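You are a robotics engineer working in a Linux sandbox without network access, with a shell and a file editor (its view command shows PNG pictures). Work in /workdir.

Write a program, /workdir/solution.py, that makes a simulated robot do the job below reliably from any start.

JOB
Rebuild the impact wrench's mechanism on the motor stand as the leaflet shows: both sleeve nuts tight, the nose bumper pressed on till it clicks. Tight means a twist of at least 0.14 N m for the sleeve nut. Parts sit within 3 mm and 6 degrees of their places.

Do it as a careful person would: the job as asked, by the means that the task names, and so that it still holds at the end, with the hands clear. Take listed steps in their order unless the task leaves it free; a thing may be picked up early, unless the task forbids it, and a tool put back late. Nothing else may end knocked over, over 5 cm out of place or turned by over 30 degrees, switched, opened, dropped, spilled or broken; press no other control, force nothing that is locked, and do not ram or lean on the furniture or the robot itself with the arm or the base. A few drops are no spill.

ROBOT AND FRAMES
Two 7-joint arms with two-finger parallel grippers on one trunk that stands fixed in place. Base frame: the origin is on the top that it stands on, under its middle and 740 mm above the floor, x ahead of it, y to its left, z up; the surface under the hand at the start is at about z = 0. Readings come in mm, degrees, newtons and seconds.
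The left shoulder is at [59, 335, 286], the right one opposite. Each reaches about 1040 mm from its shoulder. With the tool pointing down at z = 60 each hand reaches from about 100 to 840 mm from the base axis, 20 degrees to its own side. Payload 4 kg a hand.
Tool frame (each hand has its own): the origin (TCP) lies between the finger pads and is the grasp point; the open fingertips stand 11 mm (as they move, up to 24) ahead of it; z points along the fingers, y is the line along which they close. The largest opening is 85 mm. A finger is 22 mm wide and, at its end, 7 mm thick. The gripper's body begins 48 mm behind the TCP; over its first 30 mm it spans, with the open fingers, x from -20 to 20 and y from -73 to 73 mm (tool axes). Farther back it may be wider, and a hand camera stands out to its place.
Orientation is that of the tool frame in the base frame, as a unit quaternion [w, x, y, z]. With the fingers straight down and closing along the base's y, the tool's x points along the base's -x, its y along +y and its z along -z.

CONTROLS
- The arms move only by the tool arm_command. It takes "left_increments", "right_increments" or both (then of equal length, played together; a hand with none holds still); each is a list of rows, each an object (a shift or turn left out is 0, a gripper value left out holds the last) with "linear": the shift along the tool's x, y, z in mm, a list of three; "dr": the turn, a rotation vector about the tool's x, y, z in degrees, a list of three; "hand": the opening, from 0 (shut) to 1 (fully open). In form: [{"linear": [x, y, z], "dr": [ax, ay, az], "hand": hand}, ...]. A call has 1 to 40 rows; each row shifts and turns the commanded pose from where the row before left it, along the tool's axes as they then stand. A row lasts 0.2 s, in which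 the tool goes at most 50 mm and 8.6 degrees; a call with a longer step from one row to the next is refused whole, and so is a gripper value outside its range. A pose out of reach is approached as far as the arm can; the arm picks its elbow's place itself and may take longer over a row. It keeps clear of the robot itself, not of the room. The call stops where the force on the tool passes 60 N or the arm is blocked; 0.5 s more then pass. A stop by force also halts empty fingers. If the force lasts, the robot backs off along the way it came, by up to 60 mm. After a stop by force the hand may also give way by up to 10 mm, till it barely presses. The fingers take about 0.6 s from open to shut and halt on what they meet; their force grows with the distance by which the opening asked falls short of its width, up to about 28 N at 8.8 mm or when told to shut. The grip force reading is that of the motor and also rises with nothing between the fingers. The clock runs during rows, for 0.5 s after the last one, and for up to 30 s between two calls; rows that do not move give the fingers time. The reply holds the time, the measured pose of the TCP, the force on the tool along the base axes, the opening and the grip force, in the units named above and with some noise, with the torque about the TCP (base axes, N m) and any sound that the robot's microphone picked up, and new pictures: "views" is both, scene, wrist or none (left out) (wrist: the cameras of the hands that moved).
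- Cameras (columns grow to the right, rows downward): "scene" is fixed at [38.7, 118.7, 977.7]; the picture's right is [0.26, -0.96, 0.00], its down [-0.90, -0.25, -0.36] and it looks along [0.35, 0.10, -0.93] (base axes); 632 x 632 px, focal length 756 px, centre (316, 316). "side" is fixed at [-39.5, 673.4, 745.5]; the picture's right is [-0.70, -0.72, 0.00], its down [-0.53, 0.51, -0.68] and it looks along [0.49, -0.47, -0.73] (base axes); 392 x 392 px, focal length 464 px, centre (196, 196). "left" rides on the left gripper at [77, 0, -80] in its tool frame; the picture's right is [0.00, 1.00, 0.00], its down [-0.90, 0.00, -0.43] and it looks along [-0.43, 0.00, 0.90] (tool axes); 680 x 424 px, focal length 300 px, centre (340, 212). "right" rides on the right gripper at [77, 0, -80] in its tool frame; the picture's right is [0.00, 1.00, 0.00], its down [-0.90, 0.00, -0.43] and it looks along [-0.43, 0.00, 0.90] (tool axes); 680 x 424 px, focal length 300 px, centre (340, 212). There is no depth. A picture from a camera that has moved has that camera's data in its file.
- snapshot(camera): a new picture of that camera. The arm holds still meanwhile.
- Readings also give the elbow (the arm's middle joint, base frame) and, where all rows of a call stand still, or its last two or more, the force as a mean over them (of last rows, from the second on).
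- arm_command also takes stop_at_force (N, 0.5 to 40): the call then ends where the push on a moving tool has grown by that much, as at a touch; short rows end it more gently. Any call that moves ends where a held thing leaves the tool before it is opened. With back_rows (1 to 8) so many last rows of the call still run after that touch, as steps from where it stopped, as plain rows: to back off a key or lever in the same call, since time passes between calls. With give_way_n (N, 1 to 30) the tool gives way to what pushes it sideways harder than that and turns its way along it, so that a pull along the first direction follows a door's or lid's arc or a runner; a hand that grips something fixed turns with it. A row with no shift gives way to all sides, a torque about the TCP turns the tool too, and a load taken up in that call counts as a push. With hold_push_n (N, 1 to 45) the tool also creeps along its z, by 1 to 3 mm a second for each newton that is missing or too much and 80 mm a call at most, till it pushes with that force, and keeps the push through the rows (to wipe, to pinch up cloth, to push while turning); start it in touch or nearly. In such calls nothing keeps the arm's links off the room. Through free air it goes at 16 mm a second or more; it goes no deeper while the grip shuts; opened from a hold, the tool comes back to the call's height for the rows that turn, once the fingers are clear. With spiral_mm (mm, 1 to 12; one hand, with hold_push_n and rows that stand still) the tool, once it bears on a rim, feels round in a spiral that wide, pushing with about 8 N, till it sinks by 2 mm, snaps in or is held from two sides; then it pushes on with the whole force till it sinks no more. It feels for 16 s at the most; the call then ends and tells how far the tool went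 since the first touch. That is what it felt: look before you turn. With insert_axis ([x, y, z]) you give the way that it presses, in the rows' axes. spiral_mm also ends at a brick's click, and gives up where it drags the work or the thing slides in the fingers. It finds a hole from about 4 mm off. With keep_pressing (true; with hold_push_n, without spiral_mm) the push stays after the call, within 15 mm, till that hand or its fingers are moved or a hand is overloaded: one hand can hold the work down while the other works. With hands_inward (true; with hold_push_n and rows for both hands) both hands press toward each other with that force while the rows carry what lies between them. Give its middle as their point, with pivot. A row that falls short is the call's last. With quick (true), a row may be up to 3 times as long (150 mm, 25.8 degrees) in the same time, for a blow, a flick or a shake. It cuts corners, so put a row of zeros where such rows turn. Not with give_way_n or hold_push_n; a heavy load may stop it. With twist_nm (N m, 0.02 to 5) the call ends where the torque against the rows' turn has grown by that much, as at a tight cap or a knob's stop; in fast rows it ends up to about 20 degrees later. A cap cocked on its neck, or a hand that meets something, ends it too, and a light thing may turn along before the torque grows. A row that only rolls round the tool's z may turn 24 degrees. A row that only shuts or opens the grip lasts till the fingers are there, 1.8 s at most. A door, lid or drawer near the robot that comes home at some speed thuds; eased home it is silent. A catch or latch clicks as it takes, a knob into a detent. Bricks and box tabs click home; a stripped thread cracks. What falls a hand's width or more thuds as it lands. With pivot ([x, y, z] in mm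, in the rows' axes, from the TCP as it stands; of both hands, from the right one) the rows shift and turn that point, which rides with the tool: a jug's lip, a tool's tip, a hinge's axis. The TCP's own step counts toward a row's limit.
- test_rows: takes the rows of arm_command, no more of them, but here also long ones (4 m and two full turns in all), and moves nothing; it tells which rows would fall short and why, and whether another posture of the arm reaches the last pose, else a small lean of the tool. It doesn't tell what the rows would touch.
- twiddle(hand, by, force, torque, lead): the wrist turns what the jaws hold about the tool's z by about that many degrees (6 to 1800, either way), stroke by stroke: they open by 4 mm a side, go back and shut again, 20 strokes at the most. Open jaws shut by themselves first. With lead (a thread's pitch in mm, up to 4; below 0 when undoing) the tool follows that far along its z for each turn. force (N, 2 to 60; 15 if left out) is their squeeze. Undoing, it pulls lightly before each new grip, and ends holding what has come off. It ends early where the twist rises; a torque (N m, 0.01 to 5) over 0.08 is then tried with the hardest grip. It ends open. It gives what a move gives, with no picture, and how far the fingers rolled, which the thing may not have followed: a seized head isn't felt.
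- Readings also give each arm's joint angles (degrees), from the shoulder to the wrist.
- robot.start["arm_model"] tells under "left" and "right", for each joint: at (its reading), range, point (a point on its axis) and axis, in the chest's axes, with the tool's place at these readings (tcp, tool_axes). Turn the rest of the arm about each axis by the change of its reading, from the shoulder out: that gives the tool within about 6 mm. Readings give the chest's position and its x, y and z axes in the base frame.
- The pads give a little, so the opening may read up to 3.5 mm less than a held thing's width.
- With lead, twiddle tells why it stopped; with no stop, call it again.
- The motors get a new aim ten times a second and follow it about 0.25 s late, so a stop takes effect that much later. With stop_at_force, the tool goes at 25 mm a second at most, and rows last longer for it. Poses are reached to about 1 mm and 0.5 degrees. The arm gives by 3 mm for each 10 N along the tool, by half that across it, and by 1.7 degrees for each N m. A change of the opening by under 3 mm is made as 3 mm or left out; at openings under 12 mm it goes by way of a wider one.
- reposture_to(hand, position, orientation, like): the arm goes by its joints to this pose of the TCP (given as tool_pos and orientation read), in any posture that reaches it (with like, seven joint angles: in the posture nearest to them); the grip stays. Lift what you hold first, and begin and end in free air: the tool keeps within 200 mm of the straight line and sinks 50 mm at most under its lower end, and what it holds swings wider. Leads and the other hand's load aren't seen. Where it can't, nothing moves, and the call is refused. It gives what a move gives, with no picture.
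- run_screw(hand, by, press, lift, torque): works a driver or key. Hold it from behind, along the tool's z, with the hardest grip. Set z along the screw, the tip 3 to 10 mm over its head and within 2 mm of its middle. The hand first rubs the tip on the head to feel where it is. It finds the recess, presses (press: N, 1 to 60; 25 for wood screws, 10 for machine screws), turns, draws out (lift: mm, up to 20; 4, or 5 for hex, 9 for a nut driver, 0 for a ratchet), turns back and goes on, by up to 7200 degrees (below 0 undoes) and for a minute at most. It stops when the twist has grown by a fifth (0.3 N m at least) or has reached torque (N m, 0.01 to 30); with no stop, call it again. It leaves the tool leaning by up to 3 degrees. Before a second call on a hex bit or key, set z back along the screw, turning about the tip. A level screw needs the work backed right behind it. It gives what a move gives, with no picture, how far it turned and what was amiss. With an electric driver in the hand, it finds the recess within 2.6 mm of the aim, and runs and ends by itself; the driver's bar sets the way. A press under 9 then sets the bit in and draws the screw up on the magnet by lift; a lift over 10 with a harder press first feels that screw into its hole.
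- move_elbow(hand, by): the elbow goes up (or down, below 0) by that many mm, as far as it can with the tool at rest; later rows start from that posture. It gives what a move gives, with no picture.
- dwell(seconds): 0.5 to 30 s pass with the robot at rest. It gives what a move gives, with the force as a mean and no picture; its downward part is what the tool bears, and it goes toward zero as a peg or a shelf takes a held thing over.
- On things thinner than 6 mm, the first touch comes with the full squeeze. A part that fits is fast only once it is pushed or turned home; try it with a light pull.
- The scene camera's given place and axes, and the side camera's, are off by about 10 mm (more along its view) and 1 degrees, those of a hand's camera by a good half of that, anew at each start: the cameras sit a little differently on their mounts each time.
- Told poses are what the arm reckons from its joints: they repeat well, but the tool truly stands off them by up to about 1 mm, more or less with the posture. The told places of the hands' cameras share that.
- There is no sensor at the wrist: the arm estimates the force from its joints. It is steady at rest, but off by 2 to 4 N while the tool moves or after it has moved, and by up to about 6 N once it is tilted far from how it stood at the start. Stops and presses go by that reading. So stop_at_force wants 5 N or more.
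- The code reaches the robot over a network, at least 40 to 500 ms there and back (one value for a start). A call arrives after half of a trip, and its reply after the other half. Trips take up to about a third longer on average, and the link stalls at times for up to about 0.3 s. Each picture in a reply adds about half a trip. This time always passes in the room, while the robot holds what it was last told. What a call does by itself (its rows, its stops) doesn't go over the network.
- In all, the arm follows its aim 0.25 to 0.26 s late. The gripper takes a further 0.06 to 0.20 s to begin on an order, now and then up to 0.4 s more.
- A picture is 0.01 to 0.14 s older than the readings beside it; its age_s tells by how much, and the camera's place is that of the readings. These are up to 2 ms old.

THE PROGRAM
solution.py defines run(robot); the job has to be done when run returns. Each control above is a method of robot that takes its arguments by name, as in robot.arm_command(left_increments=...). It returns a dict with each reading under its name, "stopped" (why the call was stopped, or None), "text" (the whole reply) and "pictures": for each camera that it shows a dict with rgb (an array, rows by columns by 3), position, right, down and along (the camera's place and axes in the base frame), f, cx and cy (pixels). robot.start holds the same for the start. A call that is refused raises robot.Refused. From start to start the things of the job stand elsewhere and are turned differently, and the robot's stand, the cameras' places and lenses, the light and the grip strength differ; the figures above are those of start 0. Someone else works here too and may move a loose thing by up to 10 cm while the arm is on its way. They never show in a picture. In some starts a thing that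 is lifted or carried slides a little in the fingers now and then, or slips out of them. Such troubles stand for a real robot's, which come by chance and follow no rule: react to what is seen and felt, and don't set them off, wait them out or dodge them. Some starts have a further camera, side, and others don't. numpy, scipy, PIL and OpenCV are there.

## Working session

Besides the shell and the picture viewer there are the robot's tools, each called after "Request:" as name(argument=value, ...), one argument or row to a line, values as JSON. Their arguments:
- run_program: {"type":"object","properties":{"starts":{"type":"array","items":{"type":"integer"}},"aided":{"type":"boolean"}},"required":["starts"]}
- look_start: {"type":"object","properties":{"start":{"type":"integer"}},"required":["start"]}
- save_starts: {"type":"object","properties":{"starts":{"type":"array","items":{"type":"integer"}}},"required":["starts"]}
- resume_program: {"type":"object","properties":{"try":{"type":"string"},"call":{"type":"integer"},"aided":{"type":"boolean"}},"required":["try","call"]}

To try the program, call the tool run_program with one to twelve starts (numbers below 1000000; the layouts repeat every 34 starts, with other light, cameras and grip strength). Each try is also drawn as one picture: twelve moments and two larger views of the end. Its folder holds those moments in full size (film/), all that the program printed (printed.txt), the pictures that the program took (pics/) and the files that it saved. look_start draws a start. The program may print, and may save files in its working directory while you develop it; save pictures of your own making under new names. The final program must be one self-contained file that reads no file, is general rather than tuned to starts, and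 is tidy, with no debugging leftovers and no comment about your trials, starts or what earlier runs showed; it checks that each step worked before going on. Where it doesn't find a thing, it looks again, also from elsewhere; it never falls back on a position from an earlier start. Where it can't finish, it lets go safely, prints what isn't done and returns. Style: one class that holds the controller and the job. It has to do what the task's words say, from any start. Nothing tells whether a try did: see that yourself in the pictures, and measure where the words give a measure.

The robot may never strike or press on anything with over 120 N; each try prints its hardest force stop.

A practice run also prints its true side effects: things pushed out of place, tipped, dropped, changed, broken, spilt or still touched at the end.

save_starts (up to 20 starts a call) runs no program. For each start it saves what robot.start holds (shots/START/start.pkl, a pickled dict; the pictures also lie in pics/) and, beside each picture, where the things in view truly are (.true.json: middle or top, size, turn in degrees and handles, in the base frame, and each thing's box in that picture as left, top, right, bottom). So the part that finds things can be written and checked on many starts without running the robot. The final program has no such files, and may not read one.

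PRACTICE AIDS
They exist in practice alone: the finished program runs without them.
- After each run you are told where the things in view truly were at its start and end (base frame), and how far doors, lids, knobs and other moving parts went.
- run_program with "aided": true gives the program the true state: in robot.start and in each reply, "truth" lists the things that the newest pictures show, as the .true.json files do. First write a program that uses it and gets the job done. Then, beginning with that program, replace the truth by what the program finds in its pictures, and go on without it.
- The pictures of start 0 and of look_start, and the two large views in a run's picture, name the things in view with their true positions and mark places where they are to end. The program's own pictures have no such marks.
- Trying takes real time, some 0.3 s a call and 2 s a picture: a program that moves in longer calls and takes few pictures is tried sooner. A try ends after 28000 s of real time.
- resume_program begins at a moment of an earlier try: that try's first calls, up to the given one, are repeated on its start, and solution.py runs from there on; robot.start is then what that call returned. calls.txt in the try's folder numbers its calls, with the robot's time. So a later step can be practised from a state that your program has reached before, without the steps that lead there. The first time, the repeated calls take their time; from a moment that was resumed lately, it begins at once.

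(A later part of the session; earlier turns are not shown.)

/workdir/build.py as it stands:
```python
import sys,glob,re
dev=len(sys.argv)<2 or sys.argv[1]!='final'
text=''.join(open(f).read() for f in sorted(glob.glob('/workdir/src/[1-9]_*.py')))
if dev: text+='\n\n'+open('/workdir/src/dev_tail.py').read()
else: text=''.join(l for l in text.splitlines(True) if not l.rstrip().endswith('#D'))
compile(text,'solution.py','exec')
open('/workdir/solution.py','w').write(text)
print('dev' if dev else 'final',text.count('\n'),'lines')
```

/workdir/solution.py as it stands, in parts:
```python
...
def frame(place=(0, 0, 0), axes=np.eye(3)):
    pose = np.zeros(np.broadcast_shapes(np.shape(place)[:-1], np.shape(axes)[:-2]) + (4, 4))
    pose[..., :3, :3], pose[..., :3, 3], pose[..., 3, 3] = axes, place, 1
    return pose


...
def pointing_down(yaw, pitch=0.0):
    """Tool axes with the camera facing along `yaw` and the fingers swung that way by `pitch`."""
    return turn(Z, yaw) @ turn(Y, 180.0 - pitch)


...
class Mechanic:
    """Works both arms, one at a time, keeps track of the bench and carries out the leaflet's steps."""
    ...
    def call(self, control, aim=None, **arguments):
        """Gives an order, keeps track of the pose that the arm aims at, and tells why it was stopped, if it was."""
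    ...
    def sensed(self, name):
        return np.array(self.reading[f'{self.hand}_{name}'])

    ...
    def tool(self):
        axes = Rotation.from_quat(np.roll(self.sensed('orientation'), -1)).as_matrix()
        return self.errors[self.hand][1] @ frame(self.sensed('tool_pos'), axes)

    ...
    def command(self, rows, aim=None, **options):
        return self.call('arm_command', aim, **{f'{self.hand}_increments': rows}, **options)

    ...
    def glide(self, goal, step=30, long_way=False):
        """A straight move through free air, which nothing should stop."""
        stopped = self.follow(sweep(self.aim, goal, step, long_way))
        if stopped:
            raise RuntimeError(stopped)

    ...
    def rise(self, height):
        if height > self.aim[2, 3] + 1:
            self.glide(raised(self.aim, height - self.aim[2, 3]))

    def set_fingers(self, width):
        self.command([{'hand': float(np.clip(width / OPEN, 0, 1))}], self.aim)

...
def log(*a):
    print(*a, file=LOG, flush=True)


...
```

View /workdir/pics/m.png

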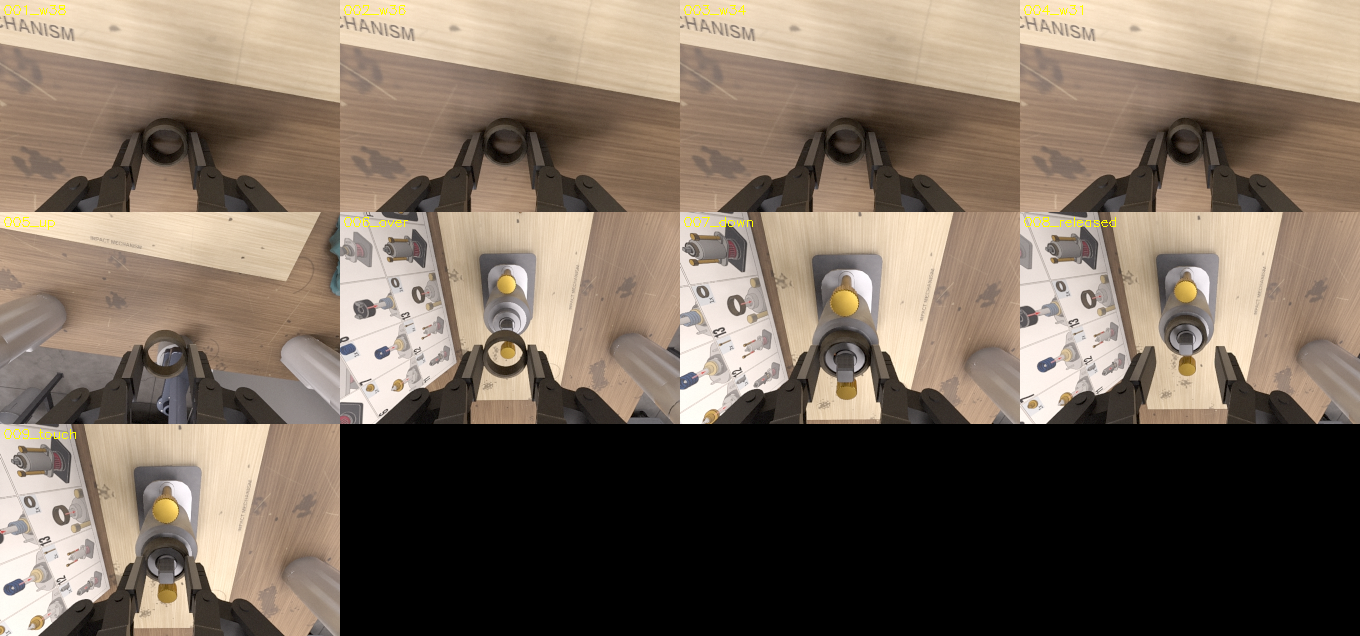

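```bash
cd /workdir; cat > dev/x2.py <<'E'

def run(robot):
    j=Mechanic(robot); j.hand='right'; j.board=np.eye(4)
    j.errors['right']=(np.eye(4),frame(np.array([166.5,51,26])-j.sensed('tool_pos'))); j.aim=j.tool()
    j.rise(255); j.set_fingers(30)
    def extra(): log('      ',{k:v for k,v in j.reading.items() if not k.startswith(('left_','right_','chest','clock','text','pictures','truth'))})
    for y in (210.1,117.9):
        j.glide(frame([381.2,y,255],pointing_down(30))); j.glide(frame([381.2,y,194],pointing_down(30)),10)
        r=robot.arm_command(right_increments=[{}],views='wrist'); log([t for t in r.get('truth',[]) if 'nut' in str(t)])
        j.set_fingers(0)
        if y>200:
            for k in range(14):
                j.command([{'dr':[0,0,2]}]*3); log('    T',j.sensed('wrist_torque'),j.sensed('joint angles')[6],j.reading['text'].count('heard'))
            r=robot.arm_command(right_increments=[{}],views='wrist'); log([t for t in r.get('truth',[]) if 'nut' in str(t)])
        else:
            for t in (.2,.3,.4,.6,1.0):
                j.call('twiddle',hand='right',by=120,torque=t,lead=1.0); extra()
                r=robot.arm_command(right_increments=[{}],views='wrist'); log([(t.get('turn'),t.get('centre')) for t in r.get('truth',[]) if 'nut' in str(t)])
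        j.set_fingers(30); j.rise(255)
E
python3 build.py; cat dev/x2.py >> solution.py
```

```text
dev 1151 lines
```

Request:
resume_program(
  try="014_start4",
  call=415,
  aided=true,
)

```text
start 4: the program ran to its end; ended at 1230 s after 39 calls; force stops 0; side effects: none; picture: runs/016_start4/film.png
truly, at the start (base frame, mm): motor stand middle [381.0, 164.0, 57.0], turned -90.0 degrees; sun gear middle [310.0, 534.0, 6.0], turned 20.0 degrees; planet gear middle [318.0, 478.0, 18.0], turned -150.0 degrees; planet gear middle [156.0, 452.0, 6.0], turned 68.0 degrees; planet gear middle [376.0, 488.0, 18.0], turned 66.0 degrees; ring gear middle [483.0, 114.0, 18.0], turned -166.0 degrees; cam shaft middle [389.0, 328.0, 43.0], turned 141.0 degrees; spring seat middle [269.0, 238.0, 19.0], turned 114.0 degrees; hammer spring middle [482.0, 204.0, 23.0], turned -13.0 degrees; impact hammer middle [456.0, 414.0, 26.0], turned -131.0 degrees; square drive anvil middle [197.0, -15.0, 25.0], turned -121.0 degrees; bronze bushing middle [260.0, -110.0, 18.0], turned 81.0 degrees; hammer case middle [446.0, -6.0, 60.0], turned -172.0 degrees; sleeve nut middle [358.0, 24.0, 55.0], turned -90.0 degrees; sleeve nut middle [358.0, -46.0, 55.0], turned -90.0 degrees; nose bumper middle [166.0, 51.0, 7.0], turned -137.0 degrees
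truly, at the end (base frame, mm): motor stand middle [381.0, 164.0, 57.0], turned -90.0 degrees; square drive anvil middle [381.0, 164.0, 172.0], turned 90.0 degrees; hammer case middle [382.0, 164.0, 130.0], turned 90.0 degrees; sleeve nut middle [381.0, 210.0, 131.0], turned 159.0 degrees; sleeve nut middle [381.0, 118.0, 131.0], turned 148.0 degrees; nose bumper middle [166.0, 51.0, 7.0], turned -137.0 degrees; impact wrench parts board middle [366.0, 164.0, 13.0], turned -90.0 degrees; impact mechanism leaflet middle [626.0, 164.0, 133.0], turned -90.0 degrees
```

```bash
cd /workdir; grep -v "^  look\|^  pic\|^left_\|^right_\|^chest\|arm_com" runs/016*/log.txt | sed 's/j \[[^]]*\]//' | cut -c1-460; grep -o "'right_[a-z_ ]*'.*" runs/015*/log.txt | sed -n 3p | cut -c150-
```

```text
[{'name': 'sleeve nut', 'centre': [381.0, 210.0, 131.0], 'size': [21.0, 21.0, 86.0], 'yaw': 159.0, 'tilt': 0, 'foot_top_z': [88.0, 174.0]}, {'name': 'sleeve nut', 'centre': [381.0, 118.0, 131.0], 'size': [21.0, 21.0, 86.0], 'yaw': 161.0, 'tilt': 0, 'foot_top_z': [88.0, 174.0]}]
    T [-0.09 -0.06  0.21] -175.6 0
    T [-0.12 -0.04  0.08] -175.3 0
    T [ 0.   -0.23  0.19] -175.1 0
    T [-0.34  0.08  0.18] -175.3 0
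    T [-0.25  0.09  0.21] -175.1 0
    T [-0.35  0.15  0.23] -175.3 0
    T [-0.23  0.02  0.14] -175.1 0
    T [-0.13  0.1   0.1 ] -175.3 0
    T [-0.22  0.25  0.13] -175.2 0
    T [-0.02  0.06  0.32] -175.4 0
    T [-0.04  0.16  0.12] -175.1 0
    T [-0.06 -0.1   0.22] -175.3 0
    T [ 0.04 -0.2   0.08] -175.1 0
    T [-0.22 -0.14  0.21] -175.0 0
[{'name': 'sleeve nut', 'centre': [381.0, 210.0, 131.0], 'size': [21.0, 21.0, 86.0], 'yaw': 159.0, 'tilt': 0, 'foot_top_z': [88.0, 174.0]}, {'name': 'sleeve nut', 'centre': [381.0, 118.0, 131.0], 'size': [21.0, 21.0, 86.0], 'yaw': 161.0, 'tilt': 0, 'foot_top_z': [88.0, 174.0]}]
[{'name': 'sleeve nut', 'centre': [381.0, 210.0, 131.0], 'size': [21.0, 21.0, 86.0], 'yaw': 159.0, 'tilt': 0, 'foot_top_z': [88.0, 174.0]}, {'name': 'sleeve nut', 'centre': [381.0, 118.0, 131.0], 'size': [21.0, 21.0, 86.0], 'yaw': 161.0, 'tilt': 0, 'foot_top_z': [88.0, 174.0]}]
   > 1153.7 r twiddle 0 {'by': 120, 'torque': 0.2, 'lead': 1.0} [381.3 118.3 191.8]  F [-0.8, 2.4, -1.8] Tz 0.06 w 31.8 0.1  the twist at the wrist rose to the torque asked for 
       {'stopped': 'the twist at the wrist rose to the torque asked for', 'fingers rolled': 1.0, 'strokes': 2}
[(None, [381.0, 210.0, 131.0]), (None, [381.0, 118.0, 131.0])]
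   > 1165.8 r twiddle 0 {'by': 120, 'torque': 0.3, 'lead': 1.0} [381.2 118.5 191.8]  F [-0.1, 2.2, -1.9] Tz 0.08 w 31.8 0.1  the twist at the wrist rose to the torque asked for 
       {'stopped': 'the twist at the wrist rose to the torque asked for', 'fingers rolled': 2.0, 'strokes': 2}
[(None, [381.0, 210.0, 131.0]), (None, [381.0, 118.0, 131.0])]
   > 1185.3 r twiddle 0 {'by': 120, 'torque': 0.4, 'lead': 1.0} [382.2 117.6 192.1]  F [-1.1, 1.5, -0.8] Tz 0.11 w 31.8 0.1   
       {'stopped': None, 'fingers rolled': 120.0, 'strokes': 3}
[(None, [381.0, 210.0, 131.0]), (None, [381.0, 118.0, 131.0])]
   > 1210.4 r twiddle 0 {'by': 120, 'torque': 0.6, 'lead': 1.0} [381.9 117.3 192.6]  F [0.5, 1.8, -3.2] Tz 0.25 w 31.8 0.2   
       {'stopped': None, 'fingers rolled': 120.0, 'strokes': 4}
[(None, [381.0, 210.0, 131.0]), (None, [381.0, 118.0, 131.0])]
   > 1227.3 r twiddle 0 {'by': 120, 'torque': 1.0, 'lead': 1.0} [382.  117.1 192.9]  F [0.1, 1.6, -1.9] Tz 0.22 w 31.8 0.1   
       {'stopped': None, 'fingers rolled': 120.0, 'strokes': 3}
[(None, [381.0, 210.0, 131.0]), (None, [381.0, 118.0, 131.0])]
 angles', 'right_elbow', "right joints allow a turn about the tool's z of", 'chest position', 'chest axes', 'heard', 'truth', 'pictures']
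```

```bash
cd /workdir && cat build.py && wc -l src/*.py && cat src/1_head.py src/2_arm.py
```

```text
import sys,glob,re
dev=len(sys.argv)<2 or sys.argv[1]!='final'
text=''.join(open(f).read() for f in sorted(glob.glob('/workdir/src/[1-9]_*.py')))
if dev: text+='\n\n'+open('/workdir/src/dev_tail.py').read()
else: text=''.join(l for l in text.splitlines(True) if not l.rstrip().endswith('#D'))
compile(text,'solution.py','exec')
open('/workdir/solution.py','w').write(text)
print('dev' if dev else 'final',text.count('\n'),'lines')
  194 src/1_head.py
   77 src/2_arm.py
  331 src/3_vision.py
  503 src/4_job.py
   44 src/dev_tail.py
 1149 total
"""Rebuilds an impact wrench's mechanism on its motor stand, as the leaflet shows.

The hand cameras are calibrated on a survey of the bench, and every thing is found by laying a model of its edges
on their pictures. Lengths are in mm, angles in degrees, and a pose is a 4 x 4 matrix.
"""
import itertools
from collections import namedtuple
from functools import lru_cache
from types import SimpleNamespace

import cv2
import numpy as np
from numpy.linalg import inv as inverse, norm
from scipy.linalg import block_diag
from scipy.sparse import coo_matrix
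from scipy.sparse.csgraph import connected_components
from scipy.spatial.transform import Rotation

# ---------------------------------------------------------------- geometry

X, Y, Z = np.eye(3)


def unit(vectors):
    return vectors / np.maximum(norm(vectors, axis=-1, keepdims=True), 1e-9)


def turn(axis, degrees):
    return Rotation.from_rotvec(np.radians(degrees)[..., None] * axis).as_matrix()


def frame(place=(0, 0, 0), axes=np.eye(3)):
    pose = np.zeros(np.broadcast_shapes(np.shape(place)[:-1], np.shape(axes)[:-2]) + (4, 4))
    pose[..., :3, :3], pose[..., :3, 3], pose[..., 3, 3] = axes, place, 1
    return pose


def apply(pose, points):
    """The points (3 or n x 3) as the pose, or each of several poses, places them."""
    turned = points @ np.swapaxes(pose[..., :3, :3], -1, -2)
    return turned + (pose[..., :3, 3] if np.ndim(points) == 1 else pose[..., None, :3, 3])


def raised(pose, height):
    return frame(Z * height) @ pose


def backed(pose, way):
    return pose @ frame(-Z * way)


def nudged(pose, step, centre):
    """The pose shifted by step[:3] and turned about the centre by step[3:]; or one such pose for each step."""
    spin = Rotation.from_rotvec(step[..., 3:], degrees=True).as_matrix()
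    return frame(centre + step[..., :3] + spin @ (pose[:3, 3] - centre), spin @ pose[:3, :3])


def difference(pose, other):
    """The shift and the turn that lead from the other pose to this one."""
    return np.r_[pose[:3, 3] - other[:3, 3], Rotation.from_matrix(pose[:3, :3] @ other[:3, :3].T).as_rotvec(degrees=True)]


def pointing_down(yaw, pitch=0.0):
    """Tool axes with the camera facing along `yaw` and the fingers swung that way by `pitch`."""
    return turn(Z, yaw) @ turn(Y, 180.0 - pitch)


def tilt_of(pose):
    return np.degrees(np.arccos(np.clip(pose[..., 2, 2], -1, 1)))


def combinations(*values):
    return np.stack(np.meshgrid(*values, indexing='ij'), -1).reshape(-1, len(values)).astype(float)


# ---------------------------------------------------------------- shapes

Block = namedtuple('Block', 'length width corner low high x y taper solid', defaults=(0, 0, 0, True))


def drum(diameter, low, high, x=0, y=0, taper=0):
    return Block(diameter, diameter, diameter / 2, low, high, x, y, taper)


def bore(*measures):
    return drum(*measures)._replace(solid=False)


def distance(blocks, points):
    """Signed distance of the points from the body that the blocks make up."""
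    x, y, z = np.moveaxis(points, -1, 0)
    result = np.full(x.shape, 1e3, points.dtype)
    for b in blocks:
        u, v = abs(x - b.x) - (b.length / 2 - b.corner), abs(y - b.y) - (b.width / 2 - b.corner)
        side = np.sqrt(np.maximum(u, 0) ** 2 + np.maximum(v, 0) ** 2) + np.minimum(np.maximum(u, v), 0) - b.corner
        if b.taper:
            side = side - b.taper * (z - b.low) / (b.high - b.low)
        own = np.maximum(side, np.maximum(b.low - z, z - b.high))
        result = np.minimum(result, own) if b.solid else np.maximum(result, -own)
    return result


def corners(block, grow=0.0):
    size = np.array([block.length, block.width, block.high - block.low]) + 2 * grow
    return combinations(*[(-0.5, 0.5)] * 3) * size + [block.x, block.y, (block.low + block.high) / 2]


def outline(block, grow, pitch):
    """Evenly spread points round a block, with the outline's direction at each."""
    angles = np.radians(np.arange(0, 361, 3.0)) + 1e-3
    normals = np.c_[np.cos(angles), np.sin(angles)]
    inner = np.array([block.length, block.width]) / 2 - block.corner
    points = np.sign(normals) * inner + normals * (block.corner + grow)
    run = np.r_[0, np.cumsum(norm(np.diff(points, axis=0), axis=1))]
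    count = max(8, int(run[-1] / pitch))
    at = (np.arange(count) + 0.5) * run[-1] / count
    here, ahead = (np.c_[np.interp(s, run, points[:, 0]), np.interp(s, run, points[:, 1])] for s in (at, at + 0.01))
    return zip(here + [block.x, block.y], unit(ahead - here))


def make_shape(blocks, pitch=2.0):
    """A body with samples of its edges. A sample with a radius stands for the outline of a round wall."""
    rows = []
    for b in blocks:
        for z, grow in ((b.low, 0), (b.high, b.taper)):
            rows += [(*point, z, *tangent, 0, 0) for point, tangent in outline(b, grow, pitch)]
        for z in np.arange(b.low + pitch / 2, b.high, pitch):
            if b.corner == 0:
                rows += [(b.x + i * b.length, b.y + j * b.width, z, *Z, 0) for i in (-0.5, 0.5) for j in (-0.5, 0.5)]
            elif b.solid and b.length == 2 * b.corner and not b.taper:
                rows += [(b.x, b.y, z, *Z, side * b.corner) for side in (-1, 1)]
    rows = np.array(rows, np.float32)
    rows = rows[np.sort(np.unique(np.round(rows[:, [0, 1, 2, 6]], 1), axis=0, return_index=True)[1])]
    points, tangents, radii = rows[:, :3], rows[:, 3:6], rows[:, 6]
    across = np.where(tangents[:, 2:] == 0, Z, X)
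    angles = np.radians(np.arange(7.5, 360, 15))[:, None, None]
    probes = points + 0.2 * (np.cos(angles) * across + np.sin(angles) * np.cross(across, tangents))
    filled = (distance(blocks, probes) < 0).sum(0)
    keep = (radii != 0) | ((filled % 24 > 0) & (abs(filled - 12) > 1))
    low, high = points.min(0), points.max(0)
    middle = np.round(low + high) / 2
    core = np.random.default_rng(0).uniform(low, high, (3000, 3))
    return SimpleNamespace(blocks=blocks, points=points[keep], tangents=tangents[keep], radii=radii[keep],
                           middle=middle, reach=float(norm(points - middle, axis=1).max()),
                           rims=points[radii == 0], core=core[distance(blocks, core) < -0.9][:60], aspects=None)


# period: the turn after which the thing looks the same (0 if round); hue: how much yellower than the board it is;
# grip: the width, the lower and upper end of the stretch to hold it by, and the fingertips' height on it.
Kind = namedtuple('Kind', 'name shape period hue grip')
Grip = namedtuple('Grip', 'width low high tip')
PINS = [(0, 14.5), (-12.56, -7.25), (12.56, -7.25)]
STUDS = [(-46, 0), (46, 0)]
GREY, BRASS, BLUE, BROWN = (-0.45, -0.1), (0.1, 1.5), (-1.5, -0.4), (-0.15, 0.1)
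STAND = Kind('motor stand', make_shape(
    [Block(144, 110, 10, 0, 14), drum(60, 14, 63), Block(114, 66, 23.3, 63, 70), drum(5, 70, 80)]
    + [drum(5, 70, 86.6, *at) for at in PINS] + [drum(6, 70, 87, *at) for at in STUDS], 3), 360, GREY, None)
PIN_HEADS = make_shape([drum(5, 70, 86.6, *at) for at in PINS], 1.5)
SUN = Kind('sun gear', make_shape([drum(11, 0, 12), bore(6.4, 0, 12)], 1), 0, BRASS, Grip(11.6, 0, 12, 4))
PLANET = Kind('planet gear', make_shape([drum(14.9, 0, 12), bore(6.4, 0, 12)], 1.2), 0, GREY, Grip(15.7, 0, 12, 3.5))
RING = Kind('ring gear', make_shape([drum(54.5, 0, 12), bore(47.6, 0, 12)]), 0, GREY, Grip(54.5, 0, 12, 3.5))
SHAFT = Kind('cam shaft', make_shape(
    [drum(42, 0, 6), drum(13.8, 6, 54.4), drum(6.6, 54.4, 61.5)] + [bore(7.6, 0, 6, *at) for at in PINS]),
    120, GREY, Grip(13.6, 6, 54, 34))
SEAT = Kind('spring seat', make_shape([drum(37, 0, 3.6), drum(19.8, 3.6, 13), bore(15, 0, 13)]),
            0, BRASS, Grip(20, 4, 13, 5.5))
SPRING = Kind('hammer spring', make_shape([drum(31.1, 0.7, 21.3), bore(23.4, 0.7, 21.3)]), 0, BLUE, Grip(31.3, 0, 22, 9))
HAMMER = Kind('impact hammer', make_shape(
    [drum(46, 0, 22), bore(15.1, 0, 22)] + [Block(8, 12, 0, 22, 29, x) for x in (-18.5, 18.5)]),
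    180, GREY, Grip(46, 0, 22, 8))
ANVIL = Kind('anvil', make_shape(
    [Block(9.4, 46, 0, 0, 7.8), drum(22, 0, 7.8), drum(18, 7.8, 33), Block(12.4, 12.4, 0, 33, 49), bore(7.6, 0, 8)]),
    180, GREY, Grip(18, 8, 33, 17))
BUSHING = Kind('bronze bushing', make_shape([drum(26, 0, 11), bore(19.8, 0, 11)]), 0, BRASS, Grip(26, 0, 11, 3.5))
CASE = Kind('hammer case', make_shape(
    [Block(112, 19, 9.5, 0, 5), drum(61, 0, 80), drum(61, 80, 84, taper=-6.8), drum(33.2, 84, 96), bore(57, 0, 78),
     bore(19, 78, 96)] + [bore(9, 0, 5, *at) for at in STUDS], 3), 180, GREY, Grip(33, 84, 96, 86))
NUT = Kind('sleeve nut', make_shape([drum(11.8, 0, 72), drum(20.7, 72, 86)]), 0, BRASS, Grip(20.8, 72, 86, 79.5))
BUMPER = Kind('nose bumper', make_shape([drum(42, 0.3, 12.6), bore(35, 0.3, 12.6)]), 0, BROWN, Grip(42, 0, 13, 4))
BOARD_SIZE, BOARD_TOP = (280, 720), 12.0
BOARD = make_shape([Block(*BOARD_SIZE, 0, 0, BOARD_TOP)], 12)
LEAFLET = make_shape([Block(300, 418, 0, -4, 0, 150)], 8)
CLOTH = make_shape([drum(176, 0, 75), drum(176, 75, 150, taper=-45)], 30)
WALL = make_shape([Block(1000, 100, 0, 0, 800, 0, -670)], 100)
TRUNK = make_shape([Block(130, 120, 30, 0, 330), drum(96, 0, 330, 60, 330), drum(96, 0, 330, 60, -330)], 30)

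# The leaflet's steps. place: where the part ends on the stand; gates: the heights at which it goes over something.
Step = namedtuple('Step', 'kind place gates')
STEPS = [Step(SUN, (0, 0, 70), (88, 81)), *[Step(PLANET, (*at, 70), (88,)) for at in PINS],
         Step(RING, (0, 0, 70), (88, 82)), Step(SHAFT, (0, 0, 82), (88,)), Step(SEAT, (0, 0, 88), (144, 137)),
         Step(SPRING, (0, 0, 91.6), (144, 101)), Step(HAMMER, (0, 0, 113.6), (144, 137)),
         Step(ANVIL, (0, 0, 136.5), (144,)), Step(BUSHING, (0, 0, 144.3), (186, 170)),
         Step(CASE, (0, 0, 70), (186, 143, 108, 91)), *[Step(NUT, (*at, 75), (89,)) for at in STUDS],
         Step(BUMPER, (0, 0, 154), (186, 166))]

# ---------------------------------------------------------------- arm and gripper

SIDE = {'left': 1, 'right': -1}
OPEN, STANDOFF = 85.0, 60.0
CAMERA = frame([77, 0, -80], turn(Y, -25.48) @ turn(Z, 90))
# Tool poses for the survey by the left hand, mirrored for the right one: x, y, z, yaw, pitch.
SURVEY = [(470, 300, 270, 25, -5), (450, 180, 260, 10, -8), (430, 40, 250, -20, -15), (330, -20, 250, 80, -25),
          (250, 60, 240, 150, -20), (250, 110, 240, 200, -12), (300, 240, 250, 175, 0), (300, 310, 250, 140, 5),
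          (340, 335, 250, 100, 15), (400, 335, 250, 60, 2), (380, 130, 250, 100, -20), (330, 290, 240, 85, -12)]


def fingertip(width):
    """How far the fingertips stand ahead of the TCP at this opening."""
    return np.sqrt(57.15 ** 2 - (width / 2 - 5.3) ** 2) - 32.4


@lru_cache(None)
def gripper(width):
    """The hand at this opening (whole mm) in the tool frame: its shape, and points on its surface."""
    half, tip = width / 2, float(fingertip(width))
    fingers = [Block(length, thick, 0, tip - high, tip - low, 0, side * (half + inner + thick / 2))
               for length, inner, thick, low, high in ((22, 0, 7, 0, 37.5), (18, 7, 6.5, 7, 37), (38, 0, 31, 37, 58))
               for side in (-1, 1)]
    body = [Block(40, min(148, width + 100), 0, -78, min(-48, tip - 58)), Block(40, 148, 0, -78, -52),
            drum(90, -330, -72), Block(36, 46, 0, -115, -72, -48), Block(55, 28, 0, -110, -70, 72),
            Block(60, 96, 0, -175, -130, 60)]
    points = []
    for block, pitch in zip(fingers + body, [3, 3, 4, 4, 8, 8] + [14] * 6):
        rim = np.array([point for point, _ in outline(block, 0, pitch)])
        rim = rim if block.corner else np.r_[rim, corners(block)[::2, :2]]
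        levels = np.linspace(block.low, block.high, 2 + int((block.high - block.low) / (4 * pitch)))
        points += [np.c_[rim, np.full(len(rim), z)] for z in levels]
    return make_shape(fingers, 20), np.vstack(points).astype(np.float32)


def read_arm(model, chest):
    """The arm's measures, from its model turned back to zero angles."""
    points = np.array(model['point'] + [model['tcp']], float) + chest
    axes = np.array(model['axis'] + model['tool_axes'], float)
    for joint in range(7):
        undo = turn(unit(axes[joint]), -model['at'][joint])
        points[joint + 1:] = (points[joint + 1:] - points[joint]) @ undo.T + points[joint]
        axes[joint + 1:] = axes[joint + 1:] @ undo.T
    upper, fore, hand = np.diff(points[1::2, 2])
    return SimpleNamespace(shoulder=np.r_[points[0, :2], points[1, 2]], upper=upper, fore=fore, hand=hand,
                           signs=np.round(axes[:7].sum(1)), tool=axes[7:], range=np.array(model['range']))


def posture(arm, poses):
    """Joint angles with the elbow up for each tool pose, and the angle left to the nearest limit or singularity."""
    wrist = poses[:, :3, 3] - poses[:, :3, 2] * arm.hand - arm.shoulder
    span, upper, fore = norm(wrist, axis=1), arm.upper, arm.fore
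    swing = np.arctan2(wrist[:, 1], wrist[:, 0])
    lean = np.arccos(wrist[:, 2] / span) - np.arccos(np.clip((upper ** 2 + span ** 2 - fore ** 2) / (2 * upper * span), -1, 1))
    bend = np.arccos(np.clip((span ** 2 - upper ** 2 - fore ** 2) / (2 * upper * fore), -1, 1))
    rest = Rotation.from_euler('ZY', np.c_[swing, lean + bend]).inv() * Rotation.from_matrix(poses[:, :3, :3] @ arm.tool)
    angles = np.degrees(np.c_[swing, lean, 0 * swing, bend, rest.as_euler('ZYZ')])
    joints = angles * arm.signs
    limits = np.c_[joints - arm.range[:, 0], arm.range[:, 1] - joints, 115 - abs(angles[:, 0]), angles[:, 1] + 30,
                   angles[:, 3] - 15, angles[:, 5] - 5]
    return joints, limits.min(1)


def sweep(start, goal, step, long_way=False):
    """Poses along the straight line to the goal; the tool rolls about its own axis the short or the long way."""
    downright = [Rotation.align_vectors([pose[:3, 2]], [-Z])[0] for pose in (start, goal)]
    first, last = (lean.inv().as_matrix() @ pose[:3, :3] for lean, pose in zip(downright, (start, goal)))
    roll = Rotation.from_matrix(last @ first.T).as_rotvec(degrees=True)[2]
    roll -= 360 * np.sign(roll) * long_way
    leans = [lean.as_rotvec() for lean in downright]
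    way = goal[:3, 3] - start[:3, 3]
    count = int(max(norm(way) / step, (abs(roll) + np.degrees(norm(leans[1] - leans[0]))) / 8)) + 1
    share = np.arange(1, count + 1) / count
    axes = Rotation.from_rotvec(leans[0] + share[:, None] * (leans[1] - leans[0])).as_matrix() @ turn(Z, share * roll)
    return frame(start[:3, 3] + share[:, None] * way, axes @ first)
```

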